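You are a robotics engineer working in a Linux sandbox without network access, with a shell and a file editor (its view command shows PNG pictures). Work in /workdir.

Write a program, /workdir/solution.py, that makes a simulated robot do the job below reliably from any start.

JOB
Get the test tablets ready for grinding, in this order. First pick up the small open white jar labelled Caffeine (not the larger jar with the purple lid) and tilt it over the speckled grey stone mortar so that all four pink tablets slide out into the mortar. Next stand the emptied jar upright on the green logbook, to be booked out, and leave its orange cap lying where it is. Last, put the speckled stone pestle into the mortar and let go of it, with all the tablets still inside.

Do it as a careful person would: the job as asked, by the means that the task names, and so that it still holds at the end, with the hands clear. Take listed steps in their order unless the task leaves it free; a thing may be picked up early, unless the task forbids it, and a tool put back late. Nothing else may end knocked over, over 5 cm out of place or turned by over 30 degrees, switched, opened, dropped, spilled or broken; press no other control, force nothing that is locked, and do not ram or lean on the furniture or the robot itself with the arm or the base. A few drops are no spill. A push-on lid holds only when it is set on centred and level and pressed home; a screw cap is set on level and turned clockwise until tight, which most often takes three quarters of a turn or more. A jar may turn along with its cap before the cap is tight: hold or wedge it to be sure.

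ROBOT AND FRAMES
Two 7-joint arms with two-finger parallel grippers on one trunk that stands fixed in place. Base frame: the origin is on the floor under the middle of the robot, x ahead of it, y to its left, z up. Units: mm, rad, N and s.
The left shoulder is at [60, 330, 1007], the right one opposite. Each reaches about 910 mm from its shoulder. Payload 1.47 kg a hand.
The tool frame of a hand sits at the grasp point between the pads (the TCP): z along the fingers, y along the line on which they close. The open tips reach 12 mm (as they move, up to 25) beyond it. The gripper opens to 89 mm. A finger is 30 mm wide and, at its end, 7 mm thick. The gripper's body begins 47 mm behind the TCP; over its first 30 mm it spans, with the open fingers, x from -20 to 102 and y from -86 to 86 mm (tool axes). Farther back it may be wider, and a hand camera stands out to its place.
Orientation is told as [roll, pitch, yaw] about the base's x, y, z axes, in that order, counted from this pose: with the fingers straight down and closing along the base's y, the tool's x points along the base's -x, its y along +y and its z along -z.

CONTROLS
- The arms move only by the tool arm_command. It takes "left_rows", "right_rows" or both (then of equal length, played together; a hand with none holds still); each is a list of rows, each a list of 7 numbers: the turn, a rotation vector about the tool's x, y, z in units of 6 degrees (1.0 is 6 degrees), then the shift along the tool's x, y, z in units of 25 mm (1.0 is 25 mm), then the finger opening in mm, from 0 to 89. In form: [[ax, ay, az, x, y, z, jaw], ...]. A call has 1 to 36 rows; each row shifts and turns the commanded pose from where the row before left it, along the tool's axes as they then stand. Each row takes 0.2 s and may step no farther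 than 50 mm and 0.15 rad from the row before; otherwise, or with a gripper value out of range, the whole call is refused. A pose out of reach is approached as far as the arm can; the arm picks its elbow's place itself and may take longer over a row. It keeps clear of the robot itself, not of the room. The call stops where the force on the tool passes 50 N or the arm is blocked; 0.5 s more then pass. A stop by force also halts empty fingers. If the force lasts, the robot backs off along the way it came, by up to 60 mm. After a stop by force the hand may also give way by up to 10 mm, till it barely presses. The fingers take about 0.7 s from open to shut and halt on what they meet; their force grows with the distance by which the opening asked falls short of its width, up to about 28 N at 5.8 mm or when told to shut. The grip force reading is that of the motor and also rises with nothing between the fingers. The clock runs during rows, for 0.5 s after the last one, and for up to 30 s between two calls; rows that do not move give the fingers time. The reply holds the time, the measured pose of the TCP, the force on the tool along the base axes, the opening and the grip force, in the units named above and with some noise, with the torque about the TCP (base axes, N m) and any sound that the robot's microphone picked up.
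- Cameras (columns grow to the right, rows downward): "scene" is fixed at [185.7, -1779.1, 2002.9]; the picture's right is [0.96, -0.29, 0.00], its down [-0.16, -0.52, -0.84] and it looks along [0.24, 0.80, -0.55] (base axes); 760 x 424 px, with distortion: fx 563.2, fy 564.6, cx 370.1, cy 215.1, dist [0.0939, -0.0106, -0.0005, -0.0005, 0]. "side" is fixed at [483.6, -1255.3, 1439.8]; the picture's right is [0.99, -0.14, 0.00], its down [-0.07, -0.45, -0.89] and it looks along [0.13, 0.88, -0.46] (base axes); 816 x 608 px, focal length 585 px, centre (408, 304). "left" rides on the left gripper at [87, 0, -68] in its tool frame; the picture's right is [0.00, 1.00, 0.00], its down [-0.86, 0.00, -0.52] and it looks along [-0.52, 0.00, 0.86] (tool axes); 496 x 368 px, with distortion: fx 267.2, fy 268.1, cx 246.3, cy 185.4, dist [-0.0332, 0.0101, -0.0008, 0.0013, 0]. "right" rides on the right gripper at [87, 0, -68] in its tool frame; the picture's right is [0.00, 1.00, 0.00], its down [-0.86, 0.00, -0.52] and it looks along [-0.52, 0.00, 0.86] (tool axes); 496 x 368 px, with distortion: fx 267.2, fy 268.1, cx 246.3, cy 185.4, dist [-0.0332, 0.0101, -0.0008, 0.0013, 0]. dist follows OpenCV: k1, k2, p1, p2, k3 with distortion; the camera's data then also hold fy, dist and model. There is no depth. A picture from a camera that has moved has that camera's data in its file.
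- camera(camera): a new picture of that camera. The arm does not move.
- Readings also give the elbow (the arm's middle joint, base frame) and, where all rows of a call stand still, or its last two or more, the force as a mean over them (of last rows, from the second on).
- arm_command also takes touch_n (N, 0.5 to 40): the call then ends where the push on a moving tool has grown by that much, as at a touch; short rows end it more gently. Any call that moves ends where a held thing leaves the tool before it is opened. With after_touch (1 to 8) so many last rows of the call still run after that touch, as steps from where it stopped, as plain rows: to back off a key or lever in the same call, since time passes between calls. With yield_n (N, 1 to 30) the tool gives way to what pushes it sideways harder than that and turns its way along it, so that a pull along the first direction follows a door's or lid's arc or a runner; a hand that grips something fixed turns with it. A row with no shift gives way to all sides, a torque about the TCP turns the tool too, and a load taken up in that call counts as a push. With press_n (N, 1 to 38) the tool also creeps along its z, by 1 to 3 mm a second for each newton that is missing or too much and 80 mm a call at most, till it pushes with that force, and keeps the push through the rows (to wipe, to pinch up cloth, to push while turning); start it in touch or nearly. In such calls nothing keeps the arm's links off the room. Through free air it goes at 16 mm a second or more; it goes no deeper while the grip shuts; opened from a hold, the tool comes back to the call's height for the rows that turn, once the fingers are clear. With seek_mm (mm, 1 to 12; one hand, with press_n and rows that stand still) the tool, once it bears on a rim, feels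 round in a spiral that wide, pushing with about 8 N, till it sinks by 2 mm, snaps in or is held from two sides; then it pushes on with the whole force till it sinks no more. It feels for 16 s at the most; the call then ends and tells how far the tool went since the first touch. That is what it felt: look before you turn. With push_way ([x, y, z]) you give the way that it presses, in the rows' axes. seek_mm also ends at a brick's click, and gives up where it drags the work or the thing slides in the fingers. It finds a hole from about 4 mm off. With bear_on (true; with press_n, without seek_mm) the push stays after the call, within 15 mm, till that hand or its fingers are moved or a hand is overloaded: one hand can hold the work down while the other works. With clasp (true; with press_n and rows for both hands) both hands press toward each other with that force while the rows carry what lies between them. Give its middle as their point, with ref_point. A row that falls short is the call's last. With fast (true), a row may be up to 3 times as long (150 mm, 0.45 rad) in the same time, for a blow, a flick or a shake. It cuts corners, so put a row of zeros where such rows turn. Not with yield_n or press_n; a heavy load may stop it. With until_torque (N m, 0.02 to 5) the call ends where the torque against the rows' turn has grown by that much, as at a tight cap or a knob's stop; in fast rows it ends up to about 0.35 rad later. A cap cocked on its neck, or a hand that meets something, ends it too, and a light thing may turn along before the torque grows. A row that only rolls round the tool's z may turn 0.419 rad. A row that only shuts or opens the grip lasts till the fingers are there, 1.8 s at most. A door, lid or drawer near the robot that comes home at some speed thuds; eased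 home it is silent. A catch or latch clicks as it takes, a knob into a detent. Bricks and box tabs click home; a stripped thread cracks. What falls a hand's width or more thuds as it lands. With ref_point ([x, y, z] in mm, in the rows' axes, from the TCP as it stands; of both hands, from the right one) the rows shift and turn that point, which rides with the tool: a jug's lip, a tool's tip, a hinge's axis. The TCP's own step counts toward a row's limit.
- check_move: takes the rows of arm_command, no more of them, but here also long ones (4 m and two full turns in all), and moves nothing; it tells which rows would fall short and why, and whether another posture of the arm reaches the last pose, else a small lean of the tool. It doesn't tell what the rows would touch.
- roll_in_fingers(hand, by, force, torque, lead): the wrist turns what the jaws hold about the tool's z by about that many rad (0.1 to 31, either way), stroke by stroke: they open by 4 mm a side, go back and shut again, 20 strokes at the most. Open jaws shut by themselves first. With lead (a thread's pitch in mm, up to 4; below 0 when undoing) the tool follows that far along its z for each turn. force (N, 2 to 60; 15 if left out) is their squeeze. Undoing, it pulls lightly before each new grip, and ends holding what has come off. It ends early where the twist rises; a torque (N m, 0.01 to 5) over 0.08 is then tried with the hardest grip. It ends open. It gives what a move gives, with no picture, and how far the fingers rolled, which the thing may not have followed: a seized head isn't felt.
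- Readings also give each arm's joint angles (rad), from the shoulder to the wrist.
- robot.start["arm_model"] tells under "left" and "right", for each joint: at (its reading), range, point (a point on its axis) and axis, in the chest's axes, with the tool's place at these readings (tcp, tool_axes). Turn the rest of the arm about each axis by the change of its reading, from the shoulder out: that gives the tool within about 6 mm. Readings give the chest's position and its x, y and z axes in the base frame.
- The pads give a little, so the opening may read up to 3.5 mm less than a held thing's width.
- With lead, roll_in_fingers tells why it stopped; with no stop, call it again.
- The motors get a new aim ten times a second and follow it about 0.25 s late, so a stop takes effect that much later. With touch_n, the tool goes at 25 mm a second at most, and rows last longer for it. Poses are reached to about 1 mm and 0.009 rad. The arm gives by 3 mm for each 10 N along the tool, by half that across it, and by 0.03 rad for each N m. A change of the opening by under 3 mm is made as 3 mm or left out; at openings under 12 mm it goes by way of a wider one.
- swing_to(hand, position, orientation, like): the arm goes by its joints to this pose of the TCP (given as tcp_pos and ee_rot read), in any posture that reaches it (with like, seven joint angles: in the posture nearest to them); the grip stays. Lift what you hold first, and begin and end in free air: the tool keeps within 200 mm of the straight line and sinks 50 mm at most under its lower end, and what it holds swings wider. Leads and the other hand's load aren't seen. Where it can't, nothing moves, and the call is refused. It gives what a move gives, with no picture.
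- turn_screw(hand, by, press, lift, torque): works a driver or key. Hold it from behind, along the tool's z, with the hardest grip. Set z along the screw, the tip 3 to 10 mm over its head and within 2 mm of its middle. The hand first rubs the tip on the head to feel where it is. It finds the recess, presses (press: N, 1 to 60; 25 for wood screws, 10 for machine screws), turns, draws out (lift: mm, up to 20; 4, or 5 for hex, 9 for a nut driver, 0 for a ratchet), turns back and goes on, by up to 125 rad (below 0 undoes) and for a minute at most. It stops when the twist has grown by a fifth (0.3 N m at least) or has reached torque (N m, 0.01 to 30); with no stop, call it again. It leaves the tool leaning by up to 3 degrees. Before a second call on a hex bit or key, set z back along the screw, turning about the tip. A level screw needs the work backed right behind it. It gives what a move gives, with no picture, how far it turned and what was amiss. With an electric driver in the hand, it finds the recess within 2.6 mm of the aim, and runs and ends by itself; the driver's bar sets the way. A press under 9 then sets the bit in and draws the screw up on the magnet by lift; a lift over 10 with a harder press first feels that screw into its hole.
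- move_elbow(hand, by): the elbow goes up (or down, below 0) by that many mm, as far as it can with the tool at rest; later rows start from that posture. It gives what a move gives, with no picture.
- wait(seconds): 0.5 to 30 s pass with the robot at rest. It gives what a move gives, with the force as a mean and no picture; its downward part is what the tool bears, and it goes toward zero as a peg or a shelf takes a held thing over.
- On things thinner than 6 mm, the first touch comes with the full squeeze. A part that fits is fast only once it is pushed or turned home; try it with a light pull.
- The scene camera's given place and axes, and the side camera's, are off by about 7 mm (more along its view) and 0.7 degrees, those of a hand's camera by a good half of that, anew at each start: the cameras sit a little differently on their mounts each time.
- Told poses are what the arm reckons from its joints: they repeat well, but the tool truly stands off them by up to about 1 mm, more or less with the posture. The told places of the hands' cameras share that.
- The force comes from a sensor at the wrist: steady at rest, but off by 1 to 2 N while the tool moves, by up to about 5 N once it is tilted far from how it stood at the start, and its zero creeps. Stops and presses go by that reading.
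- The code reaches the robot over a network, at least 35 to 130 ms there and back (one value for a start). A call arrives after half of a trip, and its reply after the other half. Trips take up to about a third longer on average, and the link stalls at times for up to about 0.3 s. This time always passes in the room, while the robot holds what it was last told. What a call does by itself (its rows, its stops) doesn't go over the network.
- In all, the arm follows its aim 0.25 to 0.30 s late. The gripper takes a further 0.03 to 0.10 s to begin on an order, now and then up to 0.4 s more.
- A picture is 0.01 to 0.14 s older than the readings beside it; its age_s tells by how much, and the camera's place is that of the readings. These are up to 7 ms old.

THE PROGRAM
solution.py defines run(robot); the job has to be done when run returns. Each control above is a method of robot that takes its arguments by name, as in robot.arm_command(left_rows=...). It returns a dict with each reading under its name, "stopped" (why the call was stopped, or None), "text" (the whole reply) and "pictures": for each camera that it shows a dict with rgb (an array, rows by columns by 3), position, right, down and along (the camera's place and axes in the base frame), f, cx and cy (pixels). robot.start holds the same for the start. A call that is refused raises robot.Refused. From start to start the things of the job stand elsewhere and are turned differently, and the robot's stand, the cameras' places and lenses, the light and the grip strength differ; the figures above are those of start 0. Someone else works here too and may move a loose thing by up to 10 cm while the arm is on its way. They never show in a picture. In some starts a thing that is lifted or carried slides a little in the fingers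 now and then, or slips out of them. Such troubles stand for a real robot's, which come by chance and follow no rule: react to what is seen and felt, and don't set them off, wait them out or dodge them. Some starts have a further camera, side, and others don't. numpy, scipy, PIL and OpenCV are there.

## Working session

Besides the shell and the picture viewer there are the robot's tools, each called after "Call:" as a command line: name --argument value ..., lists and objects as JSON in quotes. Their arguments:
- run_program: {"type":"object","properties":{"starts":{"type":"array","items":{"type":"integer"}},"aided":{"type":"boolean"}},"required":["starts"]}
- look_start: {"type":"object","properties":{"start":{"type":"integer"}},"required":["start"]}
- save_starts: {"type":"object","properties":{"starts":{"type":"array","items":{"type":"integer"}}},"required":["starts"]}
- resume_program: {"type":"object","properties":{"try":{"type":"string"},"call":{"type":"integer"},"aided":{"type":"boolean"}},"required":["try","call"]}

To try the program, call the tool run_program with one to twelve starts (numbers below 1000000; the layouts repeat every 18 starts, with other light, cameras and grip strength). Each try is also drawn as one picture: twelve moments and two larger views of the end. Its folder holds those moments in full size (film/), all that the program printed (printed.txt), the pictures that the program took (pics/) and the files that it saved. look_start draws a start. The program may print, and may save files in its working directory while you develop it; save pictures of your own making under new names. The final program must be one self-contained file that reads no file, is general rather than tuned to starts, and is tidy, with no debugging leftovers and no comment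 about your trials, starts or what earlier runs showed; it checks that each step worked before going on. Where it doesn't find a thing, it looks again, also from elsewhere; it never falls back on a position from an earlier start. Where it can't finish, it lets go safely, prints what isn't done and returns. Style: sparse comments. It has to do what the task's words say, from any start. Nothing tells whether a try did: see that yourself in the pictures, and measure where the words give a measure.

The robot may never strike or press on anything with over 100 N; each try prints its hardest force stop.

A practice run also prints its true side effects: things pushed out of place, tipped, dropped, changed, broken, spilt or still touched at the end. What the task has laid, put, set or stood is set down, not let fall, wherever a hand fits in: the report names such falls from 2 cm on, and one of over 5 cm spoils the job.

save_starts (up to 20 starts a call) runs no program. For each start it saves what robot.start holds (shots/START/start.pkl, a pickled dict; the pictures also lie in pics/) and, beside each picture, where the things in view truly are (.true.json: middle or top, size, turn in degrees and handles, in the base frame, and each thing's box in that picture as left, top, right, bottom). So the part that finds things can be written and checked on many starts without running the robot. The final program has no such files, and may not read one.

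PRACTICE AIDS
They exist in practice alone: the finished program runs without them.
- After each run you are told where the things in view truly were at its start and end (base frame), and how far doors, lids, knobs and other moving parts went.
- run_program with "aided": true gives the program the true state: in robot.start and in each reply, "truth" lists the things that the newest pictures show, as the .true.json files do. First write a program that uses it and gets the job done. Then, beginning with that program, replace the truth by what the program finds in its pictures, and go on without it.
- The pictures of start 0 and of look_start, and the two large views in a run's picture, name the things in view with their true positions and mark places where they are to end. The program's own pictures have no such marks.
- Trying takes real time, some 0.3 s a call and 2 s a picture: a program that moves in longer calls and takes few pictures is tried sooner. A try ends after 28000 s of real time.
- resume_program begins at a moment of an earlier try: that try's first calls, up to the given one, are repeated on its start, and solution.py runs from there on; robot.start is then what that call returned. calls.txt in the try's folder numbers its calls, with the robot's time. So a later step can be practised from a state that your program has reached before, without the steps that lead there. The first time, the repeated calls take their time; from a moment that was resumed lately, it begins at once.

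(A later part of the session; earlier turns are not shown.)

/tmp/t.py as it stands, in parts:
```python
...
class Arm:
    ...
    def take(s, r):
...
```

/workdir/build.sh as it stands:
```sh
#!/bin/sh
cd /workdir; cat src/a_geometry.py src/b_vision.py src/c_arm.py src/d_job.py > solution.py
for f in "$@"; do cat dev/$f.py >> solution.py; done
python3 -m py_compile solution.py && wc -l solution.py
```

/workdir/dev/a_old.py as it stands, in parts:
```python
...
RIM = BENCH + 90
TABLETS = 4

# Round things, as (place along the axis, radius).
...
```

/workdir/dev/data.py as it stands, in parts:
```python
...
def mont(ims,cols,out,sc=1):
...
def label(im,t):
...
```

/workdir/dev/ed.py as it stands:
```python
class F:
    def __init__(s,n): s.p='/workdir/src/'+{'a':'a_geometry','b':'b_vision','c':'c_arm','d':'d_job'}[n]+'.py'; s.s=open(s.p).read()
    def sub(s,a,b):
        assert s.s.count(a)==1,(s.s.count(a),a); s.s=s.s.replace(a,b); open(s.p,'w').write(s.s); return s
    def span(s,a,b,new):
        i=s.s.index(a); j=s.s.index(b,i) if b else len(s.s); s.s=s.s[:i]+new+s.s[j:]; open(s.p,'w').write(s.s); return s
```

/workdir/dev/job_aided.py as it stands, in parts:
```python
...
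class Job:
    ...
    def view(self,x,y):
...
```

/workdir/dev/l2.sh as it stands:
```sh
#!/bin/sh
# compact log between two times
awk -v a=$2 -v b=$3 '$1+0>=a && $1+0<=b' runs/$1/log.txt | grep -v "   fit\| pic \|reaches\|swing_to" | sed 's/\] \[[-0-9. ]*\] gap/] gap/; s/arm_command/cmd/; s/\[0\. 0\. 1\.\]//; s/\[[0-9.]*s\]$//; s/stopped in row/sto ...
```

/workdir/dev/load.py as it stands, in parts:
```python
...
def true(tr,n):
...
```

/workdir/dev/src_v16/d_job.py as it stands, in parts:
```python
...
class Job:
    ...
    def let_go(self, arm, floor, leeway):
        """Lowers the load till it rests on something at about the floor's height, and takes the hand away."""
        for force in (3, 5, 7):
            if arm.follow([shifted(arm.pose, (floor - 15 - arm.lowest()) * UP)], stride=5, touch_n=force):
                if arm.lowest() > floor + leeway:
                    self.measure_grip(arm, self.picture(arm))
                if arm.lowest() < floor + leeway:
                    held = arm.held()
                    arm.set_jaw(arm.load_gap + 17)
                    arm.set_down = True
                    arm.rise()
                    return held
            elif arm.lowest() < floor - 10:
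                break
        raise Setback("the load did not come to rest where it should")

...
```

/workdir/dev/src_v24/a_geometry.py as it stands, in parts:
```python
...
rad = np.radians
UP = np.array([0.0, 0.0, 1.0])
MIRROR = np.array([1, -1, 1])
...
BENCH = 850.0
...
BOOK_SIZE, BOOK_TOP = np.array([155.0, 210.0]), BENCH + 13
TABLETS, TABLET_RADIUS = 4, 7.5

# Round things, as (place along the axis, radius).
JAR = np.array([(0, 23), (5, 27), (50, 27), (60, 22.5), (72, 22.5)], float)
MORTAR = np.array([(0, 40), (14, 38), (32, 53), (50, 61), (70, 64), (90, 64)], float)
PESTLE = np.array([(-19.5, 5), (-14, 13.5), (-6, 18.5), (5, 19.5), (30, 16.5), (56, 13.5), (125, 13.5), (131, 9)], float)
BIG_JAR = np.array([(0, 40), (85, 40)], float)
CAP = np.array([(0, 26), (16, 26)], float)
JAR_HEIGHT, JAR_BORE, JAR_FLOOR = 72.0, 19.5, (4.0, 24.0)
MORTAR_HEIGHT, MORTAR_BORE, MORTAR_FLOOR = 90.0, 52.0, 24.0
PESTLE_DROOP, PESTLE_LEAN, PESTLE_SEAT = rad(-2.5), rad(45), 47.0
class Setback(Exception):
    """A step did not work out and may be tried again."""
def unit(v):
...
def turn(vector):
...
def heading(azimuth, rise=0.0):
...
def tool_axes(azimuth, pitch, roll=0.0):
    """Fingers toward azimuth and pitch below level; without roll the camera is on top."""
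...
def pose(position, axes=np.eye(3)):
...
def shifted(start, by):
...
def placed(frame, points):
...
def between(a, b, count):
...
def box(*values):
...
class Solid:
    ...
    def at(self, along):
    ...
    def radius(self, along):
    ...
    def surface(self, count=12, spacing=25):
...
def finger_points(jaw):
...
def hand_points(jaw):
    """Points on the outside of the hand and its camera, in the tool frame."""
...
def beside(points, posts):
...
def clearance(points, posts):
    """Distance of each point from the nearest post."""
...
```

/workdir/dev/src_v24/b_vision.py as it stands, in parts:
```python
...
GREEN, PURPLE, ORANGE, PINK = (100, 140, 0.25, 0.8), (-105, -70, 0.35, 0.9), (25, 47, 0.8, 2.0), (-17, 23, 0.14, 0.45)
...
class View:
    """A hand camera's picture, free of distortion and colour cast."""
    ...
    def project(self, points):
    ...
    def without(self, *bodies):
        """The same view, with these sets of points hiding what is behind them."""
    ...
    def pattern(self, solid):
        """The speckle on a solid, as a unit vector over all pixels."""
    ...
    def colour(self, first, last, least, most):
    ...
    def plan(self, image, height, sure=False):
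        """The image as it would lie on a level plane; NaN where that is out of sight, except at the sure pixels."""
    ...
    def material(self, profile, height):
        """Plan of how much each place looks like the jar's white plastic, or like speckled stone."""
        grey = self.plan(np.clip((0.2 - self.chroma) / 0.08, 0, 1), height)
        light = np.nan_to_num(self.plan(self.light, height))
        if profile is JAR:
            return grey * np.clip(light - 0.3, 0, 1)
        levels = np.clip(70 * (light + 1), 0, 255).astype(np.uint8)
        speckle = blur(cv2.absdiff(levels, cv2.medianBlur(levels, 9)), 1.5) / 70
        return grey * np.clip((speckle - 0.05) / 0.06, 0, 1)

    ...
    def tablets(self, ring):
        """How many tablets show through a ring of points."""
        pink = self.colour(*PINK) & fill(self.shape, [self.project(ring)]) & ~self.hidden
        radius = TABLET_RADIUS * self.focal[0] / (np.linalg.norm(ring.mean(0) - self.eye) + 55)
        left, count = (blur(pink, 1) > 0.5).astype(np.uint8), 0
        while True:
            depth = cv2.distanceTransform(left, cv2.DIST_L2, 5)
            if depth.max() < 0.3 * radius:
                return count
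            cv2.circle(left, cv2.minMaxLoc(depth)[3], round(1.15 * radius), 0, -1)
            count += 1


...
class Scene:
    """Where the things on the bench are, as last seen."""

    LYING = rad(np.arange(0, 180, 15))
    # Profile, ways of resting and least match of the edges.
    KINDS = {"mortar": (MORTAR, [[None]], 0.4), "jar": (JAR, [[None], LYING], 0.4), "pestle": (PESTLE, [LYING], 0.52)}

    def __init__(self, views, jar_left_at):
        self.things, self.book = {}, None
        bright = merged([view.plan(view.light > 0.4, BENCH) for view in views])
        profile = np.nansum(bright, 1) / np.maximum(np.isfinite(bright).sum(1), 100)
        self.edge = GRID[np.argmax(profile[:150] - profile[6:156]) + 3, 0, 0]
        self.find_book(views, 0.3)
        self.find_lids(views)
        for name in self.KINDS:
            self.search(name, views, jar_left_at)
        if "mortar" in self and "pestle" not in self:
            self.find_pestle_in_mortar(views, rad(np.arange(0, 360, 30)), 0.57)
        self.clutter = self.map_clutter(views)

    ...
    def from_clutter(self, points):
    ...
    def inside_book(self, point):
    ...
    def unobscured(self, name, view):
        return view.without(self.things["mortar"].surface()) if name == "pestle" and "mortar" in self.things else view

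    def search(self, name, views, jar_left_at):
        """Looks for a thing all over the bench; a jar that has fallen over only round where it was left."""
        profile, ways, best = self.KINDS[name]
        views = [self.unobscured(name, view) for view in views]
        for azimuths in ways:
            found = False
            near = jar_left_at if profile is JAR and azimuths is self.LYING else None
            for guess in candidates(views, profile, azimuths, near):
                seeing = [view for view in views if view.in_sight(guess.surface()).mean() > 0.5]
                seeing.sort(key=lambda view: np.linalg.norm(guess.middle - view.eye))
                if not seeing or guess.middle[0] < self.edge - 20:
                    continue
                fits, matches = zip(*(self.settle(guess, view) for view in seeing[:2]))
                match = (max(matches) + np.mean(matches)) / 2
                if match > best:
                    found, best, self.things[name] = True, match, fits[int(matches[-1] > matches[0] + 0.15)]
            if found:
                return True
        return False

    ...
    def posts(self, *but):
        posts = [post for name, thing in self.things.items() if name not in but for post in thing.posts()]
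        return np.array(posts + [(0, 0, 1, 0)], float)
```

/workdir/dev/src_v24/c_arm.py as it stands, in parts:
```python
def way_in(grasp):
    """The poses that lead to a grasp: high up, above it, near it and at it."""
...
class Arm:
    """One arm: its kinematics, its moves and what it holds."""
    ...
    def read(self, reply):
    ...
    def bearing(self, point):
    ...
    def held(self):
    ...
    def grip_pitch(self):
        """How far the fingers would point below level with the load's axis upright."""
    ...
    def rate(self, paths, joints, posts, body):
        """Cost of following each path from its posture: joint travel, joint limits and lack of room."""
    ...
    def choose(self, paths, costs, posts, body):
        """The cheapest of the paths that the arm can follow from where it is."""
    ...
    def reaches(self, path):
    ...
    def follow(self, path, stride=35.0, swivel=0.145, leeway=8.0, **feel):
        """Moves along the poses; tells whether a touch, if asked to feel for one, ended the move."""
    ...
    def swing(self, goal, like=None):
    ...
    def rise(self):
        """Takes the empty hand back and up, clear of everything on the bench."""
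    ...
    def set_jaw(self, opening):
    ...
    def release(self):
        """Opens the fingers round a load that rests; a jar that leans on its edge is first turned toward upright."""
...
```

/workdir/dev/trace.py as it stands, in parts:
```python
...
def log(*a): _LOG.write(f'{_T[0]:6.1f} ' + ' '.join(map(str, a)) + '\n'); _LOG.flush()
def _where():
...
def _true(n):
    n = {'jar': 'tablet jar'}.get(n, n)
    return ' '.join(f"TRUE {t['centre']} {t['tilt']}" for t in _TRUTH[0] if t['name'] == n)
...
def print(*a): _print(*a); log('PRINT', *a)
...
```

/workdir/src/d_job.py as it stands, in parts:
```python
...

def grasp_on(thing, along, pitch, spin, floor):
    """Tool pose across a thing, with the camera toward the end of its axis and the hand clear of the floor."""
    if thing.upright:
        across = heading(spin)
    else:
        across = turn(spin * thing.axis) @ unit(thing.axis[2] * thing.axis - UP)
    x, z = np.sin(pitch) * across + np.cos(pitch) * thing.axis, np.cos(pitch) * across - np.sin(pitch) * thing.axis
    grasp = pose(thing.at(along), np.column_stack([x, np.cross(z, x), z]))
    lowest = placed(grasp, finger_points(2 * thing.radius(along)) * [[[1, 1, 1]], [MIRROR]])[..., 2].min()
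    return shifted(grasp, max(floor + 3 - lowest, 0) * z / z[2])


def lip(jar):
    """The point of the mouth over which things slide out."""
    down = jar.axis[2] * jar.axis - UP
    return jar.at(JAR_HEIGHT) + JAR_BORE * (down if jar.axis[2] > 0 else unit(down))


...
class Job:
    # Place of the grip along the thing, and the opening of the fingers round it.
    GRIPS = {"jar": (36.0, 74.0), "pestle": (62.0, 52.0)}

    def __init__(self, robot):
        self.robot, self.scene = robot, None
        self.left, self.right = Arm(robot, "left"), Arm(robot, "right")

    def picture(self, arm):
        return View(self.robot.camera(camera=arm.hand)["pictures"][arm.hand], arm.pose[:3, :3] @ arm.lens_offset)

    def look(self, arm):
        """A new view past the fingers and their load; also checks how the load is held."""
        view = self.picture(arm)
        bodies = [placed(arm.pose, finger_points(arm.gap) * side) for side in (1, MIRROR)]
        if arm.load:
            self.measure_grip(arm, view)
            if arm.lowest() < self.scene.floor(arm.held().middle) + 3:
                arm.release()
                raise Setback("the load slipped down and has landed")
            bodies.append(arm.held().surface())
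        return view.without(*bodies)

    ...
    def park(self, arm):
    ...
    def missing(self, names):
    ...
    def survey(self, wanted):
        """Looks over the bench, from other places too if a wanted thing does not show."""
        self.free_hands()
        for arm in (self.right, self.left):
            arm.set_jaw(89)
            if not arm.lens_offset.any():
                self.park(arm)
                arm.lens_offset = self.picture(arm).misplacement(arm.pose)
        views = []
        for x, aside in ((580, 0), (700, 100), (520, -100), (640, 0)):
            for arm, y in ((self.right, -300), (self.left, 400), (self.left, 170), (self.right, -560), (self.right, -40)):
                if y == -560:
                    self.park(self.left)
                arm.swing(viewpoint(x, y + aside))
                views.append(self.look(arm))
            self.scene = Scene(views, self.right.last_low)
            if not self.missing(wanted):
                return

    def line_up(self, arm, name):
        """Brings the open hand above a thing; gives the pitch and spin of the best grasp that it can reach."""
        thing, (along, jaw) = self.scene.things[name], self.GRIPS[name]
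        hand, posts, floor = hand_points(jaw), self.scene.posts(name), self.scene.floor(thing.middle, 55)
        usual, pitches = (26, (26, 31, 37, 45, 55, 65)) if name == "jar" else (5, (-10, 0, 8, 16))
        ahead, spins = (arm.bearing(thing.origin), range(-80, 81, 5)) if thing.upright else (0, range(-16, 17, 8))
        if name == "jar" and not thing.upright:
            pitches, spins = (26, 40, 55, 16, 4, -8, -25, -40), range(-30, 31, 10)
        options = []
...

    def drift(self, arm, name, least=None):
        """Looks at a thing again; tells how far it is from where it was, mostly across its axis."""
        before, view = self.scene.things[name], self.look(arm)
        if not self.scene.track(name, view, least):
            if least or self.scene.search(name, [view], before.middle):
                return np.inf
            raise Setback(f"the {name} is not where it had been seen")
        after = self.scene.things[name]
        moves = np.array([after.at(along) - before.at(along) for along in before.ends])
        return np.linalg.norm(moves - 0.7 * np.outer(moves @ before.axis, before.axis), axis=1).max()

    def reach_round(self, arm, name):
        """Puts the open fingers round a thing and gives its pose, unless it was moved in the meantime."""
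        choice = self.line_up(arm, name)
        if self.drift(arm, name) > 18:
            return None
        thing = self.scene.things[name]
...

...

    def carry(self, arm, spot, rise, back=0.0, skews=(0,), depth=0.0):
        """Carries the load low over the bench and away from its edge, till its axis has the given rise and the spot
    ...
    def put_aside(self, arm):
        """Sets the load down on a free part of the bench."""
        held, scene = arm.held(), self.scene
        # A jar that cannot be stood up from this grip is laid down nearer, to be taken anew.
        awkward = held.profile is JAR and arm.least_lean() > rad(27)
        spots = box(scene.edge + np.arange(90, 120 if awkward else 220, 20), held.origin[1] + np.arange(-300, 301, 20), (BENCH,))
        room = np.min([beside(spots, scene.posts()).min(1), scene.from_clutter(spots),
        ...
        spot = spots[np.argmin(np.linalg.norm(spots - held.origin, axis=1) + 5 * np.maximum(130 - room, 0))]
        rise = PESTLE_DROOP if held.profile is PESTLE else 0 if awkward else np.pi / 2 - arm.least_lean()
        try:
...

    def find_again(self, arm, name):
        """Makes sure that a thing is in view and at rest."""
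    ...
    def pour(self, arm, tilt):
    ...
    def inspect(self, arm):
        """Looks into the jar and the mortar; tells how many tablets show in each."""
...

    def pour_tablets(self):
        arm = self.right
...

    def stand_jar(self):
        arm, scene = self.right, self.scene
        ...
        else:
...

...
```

```bash
cd /workdir && python3 - <<'E'
exec(open('/workdir/dev/ed.py').read())
F('d').sub("""            if arm.lowest() < self.scene.floor(arm.held().middle) + 3:
""","""            if arm.lowest() < self.scene.floor(arm.held().middle) + (3 if arm.load.profile is JAR else 7):
""")
F('d').span('def grasp_on(','def lip(','''def grasp_on(thing, floor, along, pitch, spin, roll):
    """Tool pose across a thing, clear of the floor; without roll the camera is toward the end of the thing's axis."""
    if thing.upright:
        across = heading(spin)
    else:
        across = turn(spin * thing.axis) @ unit(thing.axis[2] * thing.axis - UP)
    x, z = np.sin(pitch) * across + np.cos(pitch) * thing.axis, np.cos(pitch) * across - np.sin(pitch) * thing.axis
    grasp = pose(thing.at(along), np.column_stack([x, np.cross(z, x), z]) @ turn([0, 0, roll]))
    lowest = placed(grasp, finger_points(2 * thing.radius(along)) * [[[1, 1, 1]], [MIRROR]])[..., 2].min()
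    return shifted(grasp, max(floor + 3 - lowest, 0) * z / z[2])


def working_grips(thing, bearing):
    """The grips from which the job can go on, each with its cost."""
    if thing.profile is PESTLE:
        return [(abs(pitch - 5) / 12 + abs(spin) / 4, (62, rad(pitch), rad(spin), 0))
                for pitch, spin in product((-10, 0, 8, 16), range(-16, 17, 8))]
    if thing.upright:
        return [(abs(pitch - 26) / 5 + abs(spin) / 40, (36, rad(pitch), bearing + rad(spin), 0))
                for pitch, spin in product((26, 31, 37, 45, 55, 65), range(-80, 81, 5))]
    return [(abs(pitch - 26) / 5 + abs(spin) / 4, (36, rad(pitch), rad(spin), 0))
            for pitch, spin in product((26, 40, 55, 16, 4, -8, -25, -40), range(-30, 31, 10))]


def makeshift_grips(thing):
    """The grips that serve only to draw a thing to a better place, each with its cost."""
    if thing.upright:
        return [(0, (45, rad(pitch), rad(spin), 0)) for pitch, spin in product((75, 89), range(0, 360, 10))]
    places, spins = ((25, 36), (-30, -15, 0, 15, 30)) if thing.profile is JAR else ((40, 62, 85, 108), (-16, 0, 16))
    return [(abs(along - 50) / 30 + abs(pitch) / 30 + abs(spin) / 8, (along, rad(pitch), rad(spin), roll))
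            for along, pitch, spin, roll in product(places, range(-60, 61, 15), spins, (0, np.pi))]


''')
F('d').sub('''    # Place of the grip along the thing, and the opening of the fingers round it.
    GRIPS = {"jar": (36.0, 74.0), "pestle": (62.0, 52.0)}
''','''    OPENINGS = {"jar": 74.0, "pestle": 52.0}
''')
F('d').span('    def line_up(','    def drift(','''    def line_up(self, arm, name, grips):
        """Brings the open hand above a thing; gives the best of the grips that it can reach, if any."""
        thing, hand, posts = self.scene.things[name], hand_points(arm.jaw), self.scene.posts(name)
        floor, options = self.scene.floor(thing.middle, 55), []
        for cost, grip in grips:
            way = way_in(grasp_on(thing, floor, *grip))
            path = np.array(way[:2] + between(*way[1:3], 3) + between(*way[2:], 4) + between(way[3], shifted(way[3], 100 * UP), 3))
            points = placed(path[4:], hand)
            room, clutter = clearance(points, posts).min(), self.scene.from_clutter(points[points[..., 2] < BENCH + 90]).min()
            cost += 0.15 * max(20 - clutter, 0)
            if room > 3 and points[..., 2].min() > BENCH:
                options.append((cost + 0.03 * max(22 - room, 0) ** 2, cost, grip, path))
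        if not options:
            return None
        options = sorted(options, key=lambda option: option[0])[:120]
        _, costs, grips, paths = zip(*options * 3)
        paths, swivels = np.array(paths), np.repeat([0, -0.9, 0.9], len(options))
        postures = arm.postures(paths[:, 0], swivels)
        costs = costs + np.abs(swivels) + arm.rate(paths, postures, posts, hand)
        for index in np.argsort(costs)[:8]:
            if np.isfinite(costs[index]) and arm.swing(paths[index, 0], postures[index]) and arm.reaches(paths[index]):
                arm.follow(paths[index, 1:2])
                return grips[index]
        return None

''')
F('d').span('    def reach_round(','    def carry(','''    def reach_round(self, arm, name, grip):
        """Puts the open fingers round a thing and gives its pose, unless it was moved in the meantime."""
        if self.drift(arm, name) > 18:
            return None
        thing = self.scene.things[name]
        near, grasp = way_in(grasp_on(thing, self.scene.floor(thing.middle, 55), *grip))[2:]
        arm.follow([near])
        if self.drift(arm, name, 0.35) > 7 or arm.follow([grasp], touch_n=6) or self.drift(arm, name, 0.3) > 9:
            return None
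        return thing

    def pick_up(self, arm, name):
        self.park(self.left if arm is self.right else self.right)
        arm.set_jaw(self.OPENINGS[name])
        for _ in range(5):
            thing = self.scene.things[name]
            working = self.line_up(arm, name, working_grips(thing, arm.bearing(thing.origin)))
            grip = working or self.line_up(arm, name, makeshift_grips(thing))
            if not grip:
                raise Setback(f"the {arm.hand} hand cannot get at the {name}")
            thing = self.reach_round(arm, name, grip)
            if thing:
                break
            arm.rise()
        else:
            raise Setback(f"the {name} does not stay in its place")
        arm.grip(thing, 2 * thing.radius(grip[0]))
        del self.scene.things[name]
        if not working:
            self.draw_aside(arm)
            raise Setback(f"the {name} had to be drawn clear first")
        arm.pattern = self.picture(arm).pattern(arm.held())
        arm.follow([shifted(arm.pose, 16 * UP)], stride=8)
        self.look(arm)

    def draw_aside(self, arm):
        """Draws the load over the bench to a free place within easy reach, and leaves it there."""
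        scene, middle = self.scene, arm.held().middle
        spots, costs = scene.free_spots(middle, 180)
        moves = (spots - middle) * [1, 1, 0]
        paths = shifted(shifted(arm.pose, 4 * UP), np.linspace(0, moves, 13, axis=1))
        load = placed(paths, arm.load.surface())
        room = np.minimum(clearance(load, scene.posts()), scene.from_clutter(load)).min(-1)
        costs = costs + 10 * np.maximum(15 - room, 0).sum(1) + 10 * np.maximum(60 - np.linalg.norm(moves, axis=1), 0)
        arm.follow(arm.choose(paths, costs / 50, scene.posts(), hand_points(arm.gap)), stride=15)
        arm.follow([shifted(arm.pose, -3 * UP)])
        arm.release()
        arm.rise()

''')
F('d').span("        spots = box(scene.edge + np.arange(90, 120","        rise = PESTLE_DROOP",'''        spots, costs = scene.free_spots(held.middle, 120 if awkward else 220)
        spot = spots[np.argmin(costs)]
''')
F('d').sub("        held, scene = arm.held(), self.scene\n        # A jar","        held = arm.held()\n        # A jar")
F('d').sub("spots, costs = scene.free_spots(held.middle, 120","spots, costs = self.scene.free_spots(held.middle, 120")
F('b').sub('''        return np.array(posts + [(0, 0, 1, 0)], float)
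''','''        return np.array(posts + [(0, 0, 1, 0)], float)

    def free_spots(self, near, depth):
        """Places on the front of the bench, each with its cost for being far off or crowded."""
        spots = box(self.edge + np.arange(90, depth, 20), near[1] + np.arange(-300, 301, 20), (BENCH,))
        room = np.min([beside(spots, self.posts()).min(1), self.from_clutter(spots),
                       [60 - self.inside_book(spot) for spot in spots]], axis=0)
        return spots, np.linalg.norm(spots - near, axis=1) + 5 * np.maximum(130 - room, 0)
''')
E
sed -i 's/_wrap(Job, .line_up.);/_wrap(Job, "line_up"); _wrap(Job, "draw_aside");/' dev/trace.py; ./build.sh trace; grep -n "" runs/024_start59/calls.txt | sed -n '160,166p' | cut -c1-120
```

```text
1230 solution.py
160:160 261.4 s check_move
161:161 266.2 s arm_command
162:162 268.4 s arm_command
163:163 269.2 s arm_command
164:164 270.6 s arm_command
165:165 272.2 s swing_to
166:166 272.3 s camera
```

```bash
cd /workdir && cat > dev/only_pestle.py <<'E'
Job.pour_tablets = Job.stand_jar = lambda self: None
E
./build.sh trace only_pestle
```

```text
1231 solution.py
```

Call:
resume_program --try "024_start59" --call 164 --aided true

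```text
start 59: the program ran to its end; ended at 419 s after 80 calls; force stops 0; side effects: none; picture: runs/025_start59/film.png
truly, at the start (base frame, mm): tablet jar middle [580.0, -206.0, 886.0], turned 168.0 degrees; mortar middle [722.0, 33.0, 895.0], turned -13.0 degrees; sample logbook middle [648.0, -490.0, 856.0], turned 171.0 degrees; pestle middle [706.0, 316.0, 869.0], turned 162.0 degrees
truly, at the end (base frame, mm): tablet jar middle [643.0, -489.0, 899.0], turned 132.0 degrees; mortar middle [722.0, 33.0, 895.0], turned -13.0 degrees; tablet middle [739.0, 57.0, 877.0], turned 144.0 degrees; tablet middle [698.0, 42.0, 877.0], turned -30.0 degrees; sample logbook middle [648.0, -490.0, 856.0], turned 171.0 degrees; pestle middle [724.0, 4.0, 938.0], turned 92.0 degrees
truly, parts that move: prep bench fifth drawer slides from 0 (shut) to 380 (open) mm: 0 at the start, 0 to 0 on the way, 0 at the end; prep bench fourth drawer slides from 0 (shut) to 380 (open) mm: 0 at the start, 0 to 0 on the way, 0 at the end; prep bench sixth top drawer slides from 0 (shut) to 380 (open) mm: 0 at the start, 0 to 0 on the way, 0 at the end; prep bench sixth medium drawer slides from 0 (shut) to 380 (open) mm: 0 at the start, 0 to 0 on the way, 0 at the end; prep bench third top drawer slides from 0 (shut) to 380 (open) mm: 0 at the start, 0 to 0 on the way, 0 at the end
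Setback: the pestle had to be drawn clear first.
Done.
```

```bash
cd /workdir && dev/l2.sh 025_start59 0 500 160 | grep -v "find_book\|misplac" | head -40; cat > dev/film.py <<'E'
import sys,glob; sys.path.insert(0,'/workdir/dev')
from data import *
fs=sorted(glob.glob(f'/workdir/runs/{sys.argv[1]}/film/*.png'))
ims=[label(cv2.imread(fs[int(i)])[:,:,::-1],fs[int(i)].split('/')[-1]) for i in sys.argv[2:]]
mont(ims,min(len(ims),2),'/workdir/v/a.png',0.8)
E
ls runs/025_start59/film
```

```text
 271.4 #1 cmd R 1 [ 433 -450 1181.] gap 88.7 F [-0.1, -0.3, -0.4] 
 272.6 #3 cmd L 1 [ 728 240 1195.] gap 88.7 F [1.2, -0.6, -0.2] 
 291.3 survey big jar [ 848 -128 892.] cap [ 768 -246 858.] mortar [722 34 895.] jar [ 642 -489 899.] pestle [802 118 867.][ 0.4 -0.9 -0 ] edge 548.0 book [ 644
 309.6 #18 cmd L 1 [ 432 450 1181.] gap 52.1 F [0.6, -0.6, 0.6] 
 309.6 rate 9 finite 0 min inf
 309.6 line_up L pestle 
 309.6 rate 180 finite 59 min 0.6
 315.3 #21 cmd L 2 [ 775 187 1055.] gap 52.1 F [0.9, -0.6, 0.6] 
 315.3 line_up L pestle  -> (40 -0.79 0.00 3.14) 
 315.3 drift L pestle -> 1.87 S([802 114 867.] [ 0.37 -0.93 -0.04])TRUE [803, 118, 869.0] 36 
 317.1 #23 cmd L 4 [779 170 940.] gap 52.1 F [0.7, -0.5, -0.2] 
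 317.1 drift L pestle 0.35 -> 1.33 S([800 117 867.] [ 0.37 -0.93 -0.04])TRUE [803, 118, 869.0] 36 
 320.8 #25 cmd L 2 [792 140 880.] gap 52.1 F [0.9, -0.1, 0.4] 
 320.8 drift L pestle 0.30 -> 10.28 S([806 114 867.] [ 0.44 -0.9 -0.04])TRUE [803, 118, 869.0] 36 
 323.2 #27 cmd L 8 [ 769 196 1114.] gap 52.1 F [0.6, -0.5, 0.5] 
 323.2 rate 12 finite 0 min inf
 323.2 line_up L pestle 
 323.2 rate 219 finite 60 min 0.7
 326.3 #30 cmd L 2 [ 774 181 1055.] gap 52.1 F [0.7, -0.5, 0.9] 
 326.3 line_up L pestle  -> (40 -0.79 0.00 3.14) 
 326.3 drift L pestle -> 7.97 S([802 113 867.] [ 0.39 -0.92 -0.04])TRUE [803, 118, 869.0] 36 
 328.0 #32 cmd L 4 [779 168 940.] gap 52.1 F [0.9, -0.5, 0.9] 
 328.0 drift L pestle 0.35 -> 1.64 S([801 115 867.] [ 0.38 -0.92 -0.04])TRUE [803, 118, 869.0] 36 
 331.7 #34 cmd L 2 [791 138 880.] gap 52.1 F [0.4, -0.5, 0.1] 
 331.7 drift L pestle 0.30 -> 8.06 S([797 115 867.] [ 0.32 -0.95 -0.04])TRUE [803, 118, 869.0] 36 
 333.1 #36 cmd L 1 [791 138 880.] gap 34.0 F [1, 0, 2.9] 
 333.1 rate 155 finite 80 min 0.5
 338.5 #38 cmd L 13 [708 259 884.] gap 34.0 F [0.7, 0.1, -2.3] 
 339.3 #39 cmd L 1 [708 259 882.] gap 34.0 F [0.8, 0.1, -1.3] 
 340.3 #40 cmd L 1 [709 259 882.] gap 50.4 F [0.8, -0.2, 0.3] 
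 342.5 #41 cmd L 8 [ 684 314 1114.] gap 50.4 F [1.2, 0, 0.1] 
 342.5 draw_aside L -> None 
 342.5 PRINT Setback: the pestle had to be drawn clear first.
 343.3 #42 cmd R 1 [ 433 -451 1181.] gap 88.7 F [0.3, 0, -0.3] 
 344.5 #43 cmd L 1 [ 684 314 1114.] gap 88.3 F [1.2, -0.4, 0.0] 
 360.8 survey big jar [ 848 -128 892.] cap [ 770 -248 858.] mortar [720 32 895.] jar [ 642 -489 899.] pestle [720 238 867.][ 0.4 -0.9 -0 ] edge 548.0 book [ 644
 380.9 #56 cmd L 1 [ 433 450 1181.] gap 51.7 F [0.5, -0.5, 0.2] 
 380.9 rate 57 finite 12 min 1.3
 384.8 #59 cmd L 2 [ 707 238 1073.] gap 51.7 F [-0.6, -0.4, 0.9] 
 384.8 line_up L pestle  -> (62 -0.17 0.14 0) 
00_0s.png
01_19s.png
02_55s.png
03_73s.png
04_97s.png
05_120s.png
06_164s.png
07_199s.png
08_245s.png
09_288s.png
10_361s.png
11_419s.png
```

```bash
cd /workdir && python3 - <<'E'
import glob,re,collections
C=collections.Counter(); n=0
for f in sorted(glob.glob('runs/0[12]*_start*/log.txt')):
    if f[5:8]<'012': continue
    n+=1; where=''; seen=set()
    for l in open(f):
        m=re.search(r'pic \d+ \w+ (\S+)',l)
        if m and 'survey' not in m[1]: where=m[1]
        if 'PRINT Setback' in l:
            k=(where,l.split('Setback: ')[1].strip()[:45])
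            if k not in seen: seen.add(k); C[k]+=1
print(n)
for k,v in sorted(C.items()): print(v,*k)
E
```

```text
70
1  the right hand cannot get at the jar.
1 pour_tablets/inspect the jar is held too badly to stand it on the 
1 pour_tablets/inspect the right hand cannot get at the jar.
3 pour_tablets/pick_up the jar is held too badly to pour from.
2 pour_tablets/pick_up the load slipped down and has landed.
2 pour_tablets/pour/carry/convey the load slipped down and has landed.
2 put_pestle/find_again/drift the mortar is not where it had been seen.
1 put_pestle/let_go the load did not come to rest where it should
1 put_pestle/pick_up the left hand cannot get at the pestle.
1 put_pestle/pick_up the load slipped down and has landed.
8 put_pestle/pick_up the load slipped out of the fingers.
2 put_pestle/pick_up/reach_round/drift the left hand cannot get at the pestle.
1 put_pestle/pick_up/reach_round/drift the pestle had to be drawn clear first.
1 stand_jar the load slipped down and has landed.
1 stand_jar the load slipped out of the fingers.
11 stand_jar the logbook is not where it had been seen.
3 stand_jar the right hand cannot get at the jar.
4 stand_jar/carry/convey the load slipped down and has landed.
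1 stand_jar/carry/convey the load slipped out of the fingers.
2 stand_jar/pick_up the load slipped out of the fingers.
1 stand_jar/pick_up the right arm fell short.
1 stand_jar/pick_up/reach_round/drift the jar does not stay in its place.
```

```bash
cd /workdir && grep -H "inspect right" runs/0[12]*/log.txt | grep -v "(0 4)" | cut -c1-70; cat > dev/t1.py <<'E'
exec(open('/workdir/dev/load.py').read())
import re,os
ims=[]
for f in sorted(glob.glob('runs/0[12]*/log.txt')):
    L=open(f).read()
    if f[5:8]<'012' or not re.search(r'inspect right -> \(0 [0-3]\)',L): continue
    P=pickle.load(open(os.path.dirname(f)+'/pics.pkl','rb'))
    p=[p for p in P if p[0].endswith('inspect')][0]; v=View(p[4]); m=true(p[5],'mortar')
    c=v.project(np.array(m['centre'])).round().astype(int); im=cv2.copyMakeBorder(p[4]['rgb'],100,100,100,100,0)[c[1]:c[1]+200,c[0]:c[0]+200]
    ims.append(label(cv2.resize(im,None,fx=2,fy=2,interpolation=cv2.INTER_CUBIC),f[5:16])); print(f[5:16],[np.array(t['centre'])-m['centre']*np.array([1,1,0]) for t in p[5] if t['name']=='tablet'])
mont(ims,4,'v/a.png')
E
python3 dev/t1.py
```

```text
runs/013_start17/log.txt:  80.8 inspect right -> (0 3)  [0.6s]
runs/016_start21/log.txt:  81.5 inspect right -> (0 5)  [1.2s]
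runs/018_start28/log.txt:  80.6 inspect right -> (0 3)  [0.5s]
runs/024_start62/log.txt:  93.6 inspect right -> (0 3)  [4.2s]
runs/024_start63/log.txt:  91.5 inspect right -> (0 5)  [0.6s]
013_start17 [array([-17.,   6., 877.]), array([  7., -23., 877.]), array([  3.,  -8., 883.]), array([ -2.,  -8., 877.])]
018_start28 [array([  4., -16., 877.]), array([ 26.,  17., 877.]), array([ 22.,  17., 888.]), array([-24.,  -7., 877.])]
024_start62 [array([ 21.,  14., 882.]), array([ 20.,  22., 882.]), array([ 25.,   5., 877.]), array([  4.,  21., 877.])]
```

View /workdir/v/a.png

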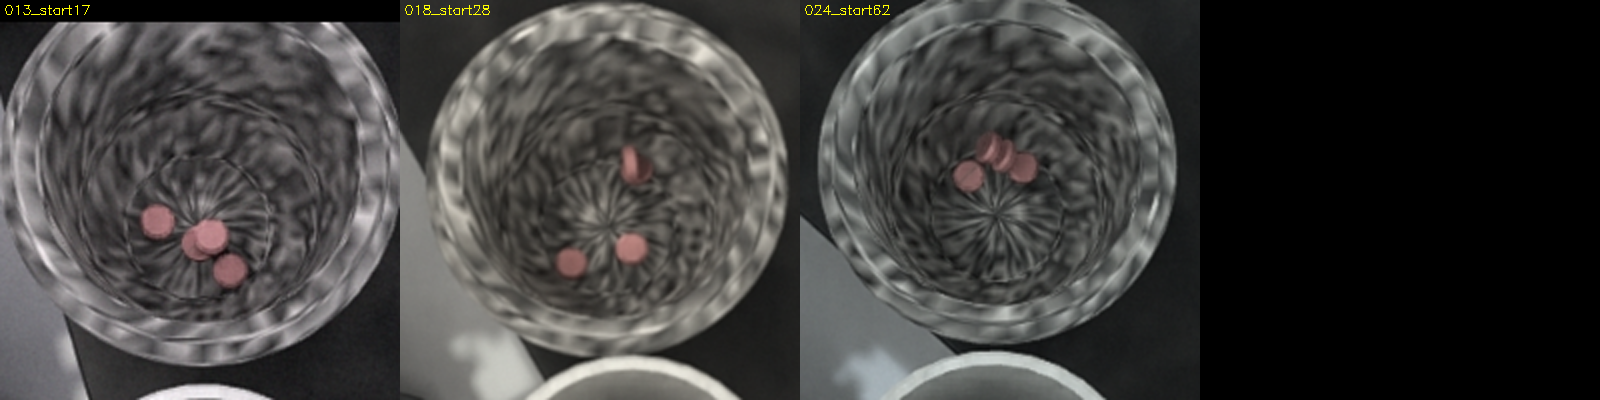

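```bash
cd /workdir && python3 - <<'E'
exec(open('/workdir/dev/ed.py').read())
F('a').sub("TABLETS, TABLET_RADIUS = 4, 7.5\n","TABLETS = 4\n")
F('a').sub("CAP = np.array([(0, 26), (16, 26)], float)\n","CAP = np.array([(0, 26), (16, 26)], float)\nTABLET = np.array([(0, 7.5), (6, 7.5)], float)\n")
F('b').sub("radius = TABLET_RADIUS *","radius = TABLET[0, 1] *")
F('b').sub('''        """Plan of how much each place looks like the jar's white plastic, or like speckled stone."""
''','''        """Plan of how much each place looks like a pink tablet, the jar's white plastic or speckled stone."""
        if profile is TABLET:
            return self.plan(ndimage.binary_opening(self.colour(*PINK), iterations=2), height)
''')
F('b').sub('''    KINDS = {"mortar": (MORTAR, [[None]], 0.4), "jar": (JAR, [[None], LYING], 0.4), "pestle": (PESTLE, [LYING], 0.52)}
''','''    KINDS = {"mortar": (MORTAR, [[None]], 0.4), "jar": (JAR, [[None], LYING], 0.4),
             "pestle": (PESTLE, [LYING], 0.52), "tablet": (TABLET, [[None]], 0.5)}
''')
F('b').sub("        for name in self.KINDS:\n",'        for name in ("mortar", "jar", "pestle"):\n')
F('b').sub('''        return view.without(self.things["mortar"].surface()) if name == "pestle" and "mortar" in self.things else view
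''','''        hiding = {"pestle": ["mortar"], "tablet": ["mortar", "jar"]}.get(name, [])
        return view.without(*[self.things[other].surface() for other in hiding if other in self])
''')
F('d').sub('''    if thing.upright:
        return [(abs(pitch - 26) / 5''','''    if thing.profile is TABLET:
        return [(0, (3, rad(89), rad(spin), 0)) for spin in range(0, 360, 10)]
    if thing.upright:
        return [(abs(pitch - 26) / 5''')
F('d').sub('''    if thing.upright:
        return [(0, (45, rad(pitch), rad(spin), 0)) for pitch, spin in product((75, 89), range(0, 360, 10))]
''','''    if thing.upright:
        return [(0, (0.6 * thing.ends[1], rad(pitch), rad(spin), 0)) for pitch, spin in product((60, 75, 89), range(0, 360, 10))]
''')
F('d').sub('max(floor + 3 - lowest, 0)','max(floor + (1 if thing.profile is TABLET else 3) - lowest, 0)')
F('d').sub('"pestle": 52.0}','"pestle": 52.0, "tablet": 36.0}')
F('d').sub("self.robot, self.scene = robot, None","self.robot, self.scene, self.short = robot, None, False")
F('d').sub('''            if not self.missing(wanted):
                return
''','''            if not self.missing(wanted):
                break
        if self.short:
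            self.scene.search("tablet", views)
''')
F('b').sub("def search(self, name, views, jar_left_at):","def search(self, name, views, jar_left_at=None):")
F('d').sub('''    def pick_up(self, arm, name):
''','''    def take(self, arm, name):
''')
F('d').sub('''            raise Setback(f"the {name} had to be drawn clear first")
''','''            raise Setback(f"the {name} had to be drawn clear first")

    def pick_up(self, arm, name):
        self.take(arm, name)
''')
F('d').span("    def pour_tablets(self):","    def stand_jar(",'''    def return_tablet(self):
        """Puts a tablet that lies on the bench back into the jar."""
        def over_jar(height):
            return pose(self.scene.things["jar"].at(JAR_HEIGHT + height) - 20 * axes[:, 2], axes)

        arm = self.left if self.scene.things["tablet"].origin[1] > 0 else self.right
        self.take(arm, "tablet")
        arm.load, axes = None, tool_axes(arm.bearing(self.scene.things["jar"].origin), rad(55))
        arm.follow([shifted(arm.pose, 20 * UP)])
        arm.rise()
        if arm.swing(over_jar(170)):
            arm.follow([over_jar(70)])
            self.find_again(arm, "jar")
            arm.follow([over_jar(18)])
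            arm.set_jaw(30)

    def pour_tablets(self):
        arm = self.right
        if "tablet" in self.scene and self.scene.things["jar"].upright:
            self.return_tablet()
            raise Setback("a tablet had to be put back into the jar")
        self.pick_up(arm, "jar")
        for tilt in rad([152, 160, 165]):
            if not (15 < arm.along() < 54 and rad(8) < arm.grip_pitch() < rad(43)):
                raise Setback("the jar is held too badly to pour from")
            self.pour(arm, tilt)
            in_jar, in_mortar = self.inspect(arm)
            if not in_jar:
                break
        else:
            raise Setback("tablets stay in the jar")
        self.short = in_mortar < TABLETS
        if self.short:
            self.survey(["jar", "mortar"])
            if "tablet" in self.scene:
                raise Setback("a tablet lies on the bench")
            print(f"{in_mortar} tablets can be told apart in the mortar; none shows in the jar or on the bench.")
            self.short = False

''')
E
cat > dev/spill.py <<'E'
_pp = Job.pouring_path; _po = Job.pour; _first = [True]
def _pp2(self, arm, *a):
    if not _first[0]: return _pp(self, arm, *a)
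    path, cost = _pp(self, arm, *a)
    return path[:4] + [shifted(p, min(i / 10, 1) * np.array([52, 25, 0])) for i, p in enumerate(path[4:])], cost
def _po2(self, *a):
    _po(self, *a); _first[0] = False
Job.pouring_path, Job.pour = _pp2, _po2
E
sed -i "s/n = {'jar': 'tablet jar'}.get(n, n)/n = {'jar': 'tablet jar'}.get(n, n)/" dev/trace.py; ./build.sh trace spill
```

```text
1275 solution.py
```

Call:
run_program --starts '[68]' --aided true

```text
start 68: the program ran to its end; ended at 1051 s after 577 calls; force stops 0; side effects: none; picture: runs/026_start68/film.png
truly, at the start (base frame, mm): tablet jar middle [574.0, -242.0, 886.0], turned -156.0 degrees; mortar middle [671.0, -46.0, 895.0], turned 6.0 degrees; sample logbook middle [639.0, -468.0, 856.0], turned -20.0 degrees; pestle middle [631.0, 161.0, 869.0], turned -72.0 degrees
truly, at the end (base frame, mm): tablet jar middle [642.0, -232.0, 886.0], turned 107.0 degrees; mortar middle [671.0, -46.0, 895.0], turned 6.0 degrees; sample logbook middle [639.0, -468.0, 856.0], turned -20.0 degrees; pestle middle [631.0, 161.0, 869.0], turned -72.0 degrees; bench towel middle [679.0, 628.0, 851.0], its own corners [[558.0, 779.0, 852.0], [567.0, 481.0, 852.0], [790.0, 482.0, 851.0], [782.0, 779.0, 851.0]], 100% lying open
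truly, parts that move: prep bench fifth drawer slides from 0 (shut) to 380 (open) mm: 0 at the start, 0 to 0 on the way, 0 at the end; prep bench fourth drawer slides from 0 (shut) to 380 (open) mm: 0 at the start, 0 to 0 on the way, 0 at the end
Setback: the right arm has no clear way.
Setback: the load slipped down and has landed.
Setback: the right arm has no clear way.
Setback: the right arm has no clear way.
Setback: the right arm has no clear way.
Setback: the right arm has no clear way.
Setback: the right arm has no clear way.
Setback: the right arm has no clear way.
Setback: the right arm has no clear way.
Setback: the right arm has no clear way.
Setback: the right arm has no clear way.
Setback: the load slipped down and has landed.
Setback: the right arm has no clear way.
Setback: the right arm has no clear way.
Not done: the tablets are not all in the mortar; the jar does not stand on the logbook; the pestle is not in the mortar.
```

```bash
cd /workdir && cat > dev/spill.py <<'E'
_ch = Arm.choose; _first = [True]
def _ch2(self, *a):
    path = _ch(self, *a)
    if _first[0] and _where().endswith('pour'):
        _first[0] = False
        return path[:4] + [shifted(p, np.array([50, 25, 0]) * min(i / 10, 1) + 32 * UP * min(i / 4, 1)) for i, p in enumerate(path[4:])]
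    return path
Arm.choose = _ch2
E
./build.sh trace spill
```

```text
1275 solution.py
```

Call:
run_program --starts '[68]' --aided true

```text
start 68: the program ran to its end; ended at 530 s after 283 calls; force stops 0; side effects: none; picture: runs/027_start68/film.png
truly, at the start (base frame, mm): tablet jar middle [574.0, -242.0, 886.0], turned -156.0 degrees; mortar middle [671.0, -46.0, 895.0], turned 6.0 degrees; sample logbook middle [639.0, -468.0, 856.0], turned -20.0 degrees; pestle middle [631.0, 161.0, 869.0], turned -72.0 degrees
truly, at the end (base frame, mm): tablet jar middle [640.0, -466.0, 899.0], turned 37.0 degrees; mortar middle [671.0, -46.0, 895.0], turned 6.0 degrees; tablet middle [654.0, -71.0, 880.0], turned -104.0 degrees; tablet middle [647.0, -34.0, 877.0], turned -76.0 degrees; sample logbook middle [639.0, -468.0, 856.0], turned -21.0 degrees; pestle middle [683.0, -69.0, 938.0], turned 113.0 degrees; bench towel middle [679.0, 628.0, 851.0], its own corners [[558.0, 779.0, 852.0], [567.0, 481.0, 852.0], [790.0, 482.0, 851.0], [782.0, 779.0, 851.0]], 100% lying open
truly, parts that move: prep bench fifth drawer slides from 0 (shut) to 380 (open) mm: 0 at the start, 0 to 0 on the way, 0 at the end; prep bench fourth drawer slides from 0 (shut) to 380 (open) mm: 0 at the start, 0 to 0 on the way, 0 at the end; prep bench sixth top drawer slides from 0 (shut) to 380 (open) mm: 0 at the start, 0 to 0 on the way, 0 at the end
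Setback: the right arm fell short.
Setback: the load slipped out of the fingers.
Setback: the jar is held too badly to stand it on the logbook.
Setback: the load slipped out of the fingers.
Setback: the load slipped out of the fingers.
Done.
```

```bash
cd /workdir && dev/l2.sh 027_start68 70 450 150 | grep -v "find_book\|misplac\|rate\|cmd\|drift\|line_up" | sed 's/big jar.*mortar/mortar/' | head -50; grep -B6 "fell short" runs/027_start68/log.txt | cut -c1-330
```

```text
 78.5 PRINT Setback: the R arm fell short.
 98.5 let_go R 850.00 25 -> S([ 641 -230 885.] [-0.05 -0.01 1 ]) 
 115.5 survey mortar [672 -46 895.] jar [ 639 -231 886.] pestle [634 162 867.][-0.3 1 -0 ] edge 550.0 bo
 145.2 grip R along 39 pitch 25 rise 88 mid [ 640 -230 899.]  TRUE [641, -229, 902.0] 0 
 149.5 grip R along 39 pitch 25 rise 90 mid [ 628 -191 897.]  TRUE [628, -190, 900.0] 1 
 152.7 grip R along 40 pitch 26 rise 88 mid [ 618 -152 913.]  TRUE [617, -152, 917.0] 2 
 155.5 grip R along 40 pitch 25 rise 89 mid [ 611 -133 1008.]  TRUE [611, -131, 1012.0] 2 
 155.5 carry R [672 -46 972.] 1.57 -> (  .) 
 155.5 grip R along 40 pitch 25 rise 90 mid [ 610 -133 1008.]  TRUE [611, -131, 1012.0] 2 
 155.5 grip R along 40 pitch 25 rise 90 mid [ 610 -133 1008.]  TRUE [611, -131, 1012.0] 2 
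 176.1 #91 wait R 0 [660 -62 990.] gap 53.5 F [-0.6, -1.1, 0.1] 
 184.8 grip R along 39 pitch 24 rise 58 mid [ 605 -139 1017.]  TRUE [606, -137, 1020.0] 32 
 184.8 inspect R -> (0 4) 
 188.7 grip R along 40 pitch 25 rise 65 mid [ 625 -171 931.]  TRUE [625, -169, 934.0] 25 
 191.2 grip R along 39 pitch 25 rise 71 mid [ 642 -206 917.]  TRUE [642, -205, 920.0] 20 
 193.6 grip R along 39 pitch 25 rise 78 mid [ 656 -237 914.]  TRUE [656, -236, 918.0] 13 
 195.5 grip R along 39 pitch 25 rise 84 mid [ 665 -271 914.]  TRUE [665, -270, 917.0] 7 
 197.2 grip R along 39 pitch 24 rise 89 mid [ 668 -304 910.]  TRUE [668, -304, 914.0] 0 
 198.9 grip R along 40 pitch 24 rise 89 mid [ 671 -335 909.]  TRUE [671, -335, 913.0] 0 
 200.8 grip R along 40 pitch 24 rise 89 mid [ 668 -367 909.]  TRUE [721, -311, 880.0] 98 
 204.8 PRINT Setback: the load slipped out of the fingers.
 222.9 survey mortar [672 -46 895.] jar [ 696 -298 877.][0.8 0.6 0 ] pestle [634 162 867.][-0.3 1 -0 ] e
 260.6 grip R along 37 pitch -9 rise -1 mid [ 694 -301 890.]  TRUE [696, -298, 892.0] 91 
 260.6 PRINT Setback: the jar is held too badly to stand it on the logbook.
 267.1 grip R along 36 pitch -9 rise 66 mid [ 653 -293 916.]  TRUE [652, -293, 919.0] 24 
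 268.9 grip R along 36 pitch -10 rise 65 mid [ 651 -292 913.]  TRUE [651, -291, 916.0] 24 
 268.9 carry R [ 640 -301.19 879.24] 1.15 -> ( .) 
 277.1 let_go R 850.00 25 -> S([ 651 -293 891.] [0.32 0.25 0.91]) 
 293.1 survey mortar [672 -46 895.] jar [ 636 -304 886.] pestle [634 162 867.][-0.3 1 -0 ] edge 550.0 bo
 321.7 grip R along 42 pitch 26 rise 90 mid [ 637 -304 898.]  TRUE [636, -304, 902.0] 0 
 325.1 grip R along 41 pitch 25 rise 89 mid [ 637 -345 909.]  TRUE [636, -345, 913.0] 0 
 327.4 grip R along 42 pitch 25 rise 89 mid [ 638 -386 909.]  TRUE [637, -386, 913.0] 0 
 329.8 grip R along 41 pitch 26 rise 90 mid [ 639 -427 910.]  TRUE [638, -426, 913.0] 0 
 332.4 grip R along 41 pitch 26 rise 90 mid [ 641 -467 911.]  TRUE [640, -466, 915.0] 0 
 332.4 carry R [ 642 -468 875.] 1.57 -> (   .) 
 341.1 let_go R 863.00 8 -> S([ 641 -467 896.] [-0.01 0 1 ]) 
 378.7 grip L along 64 pitch 8 rise -2 mid [583 84 883.]  TRUE [580, 84, 883.0] 72 
 385.6 PRINT Setback: the load slipped out of the fingers.
 406.9 survey mortar [672 -46 895.] jar [ 640 -466 899.] pestle [686 92 867.][ 0.9 0.5 -0 ] edge 550.0 b
 438.9 grip L along 59 pitch -10 rise -2 mid [685 91 883.]  TRUE [683, 92, 884.0] 54 
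 444.1 PRINT Setback: the load slipped out of the fingers.
  60.1 measure_grip right . -> None along 39 pitch 24 rise 89 mid [ 576.  -91. 1008.] err [-2.  0. -1.] TRUE [577.0, -90.0, 1011.0] 2 [0.7s]
  60.1    fit 0.93
  60.1 drift right mortar -> 1.06 S([669. -47. 895.] [0. 0. 1.])TRUE [671.0, -46.0, 895.0] 0 [0.9s]
  69.5 #43 arm_command right 18 [ 718.    8. 1041.] [ 0.6  0.5  0.   1.7  1.2 -0.2  0.7] gap 52.8 F [0.2, -0.7, 0.3] 
  77.5 #44 arm_command right 36 [ 712.  -25. 1029.] [ 1.2  0.6 -0.9  1.7  2.9  0.4  0.7] gap 52.5 F [-0.7, -1.0, 8.2]  heard: thud, thud, thud
  78.5 #45 arm_command right 2 [ 705.  -30. 1037.] [ 1.3  0.6 -1.   1.8  3.   0.5  0.6] gap 52.5 F [-4.6, -1.7, 20.1]  heard: thud
  78.5 PRINT Setback: the right arm fell short.
```

```bash
cd /workdir && sed -i 's/np.array(\[50, 25, 0\])/np.array([20, 68, 0])/; s/32 \* UP/55 * UP/' dev/spill.py && ./build.sh trace spill
```

```text
1275 solution.py
```

Call:
run_program --starts '[66]' --aided true

```text
start 66: the program ran to its end; ended at 267 s after 138 calls; force stops 0; side effects: none; picture: runs/028_start66/film.png
truly, at the start (base frame, mm): tablet jar middle [851.0, -112.0, 886.0], turned -101.0 degrees; mortar middle [632.0, 107.0, 895.0], turned 173.0 degrees; sample logbook middle [734.0, -382.0, 856.0], turned 76.0 degrees; pestle middle [718.0, 360.0, 869.0], turned 175.0 degrees
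truly, at the end (base frame, mm): tablet jar middle [734.0, -377.0, 899.0], turned -109.0 degrees; mortar middle [632.0, 107.0, 895.0], turned 173.0 degrees; tablet middle [662.0, 114.0, 882.0], turned -14.0 degrees; tablet middle [610.0, 119.0, 882.0], turned -171.0 degrees; sample logbook middle [734.0, -382.0, 856.0], turned 76.0 degrees; pestle middle [632.0, 80.0, 938.0], turned 86.0 degrees
truly, parts that move: prep bench fifth drawer slides from 0 (shut) to 380 (open) mm: 0 at the start, 0 to 0 on the way, 0 at the end; prep bench fourth drawer slides from 0 (shut) to 380 (open) mm: 0 at the start, 0 to 0 on the way, 0 at the end; prep bench sixth top drawer slides from 0 (shut) to 380 (open) mm: 0 at the start, 0 to 0 on the way, 0 at the end; prep bench third top drawer slides from 0 (shut) to 380 (open) mm: 0 at the start, 0 to 0 on the way, 0 at the end
3 tablets can be told apart in the mortar; none shows in the jar or on the bench.
Done.
```

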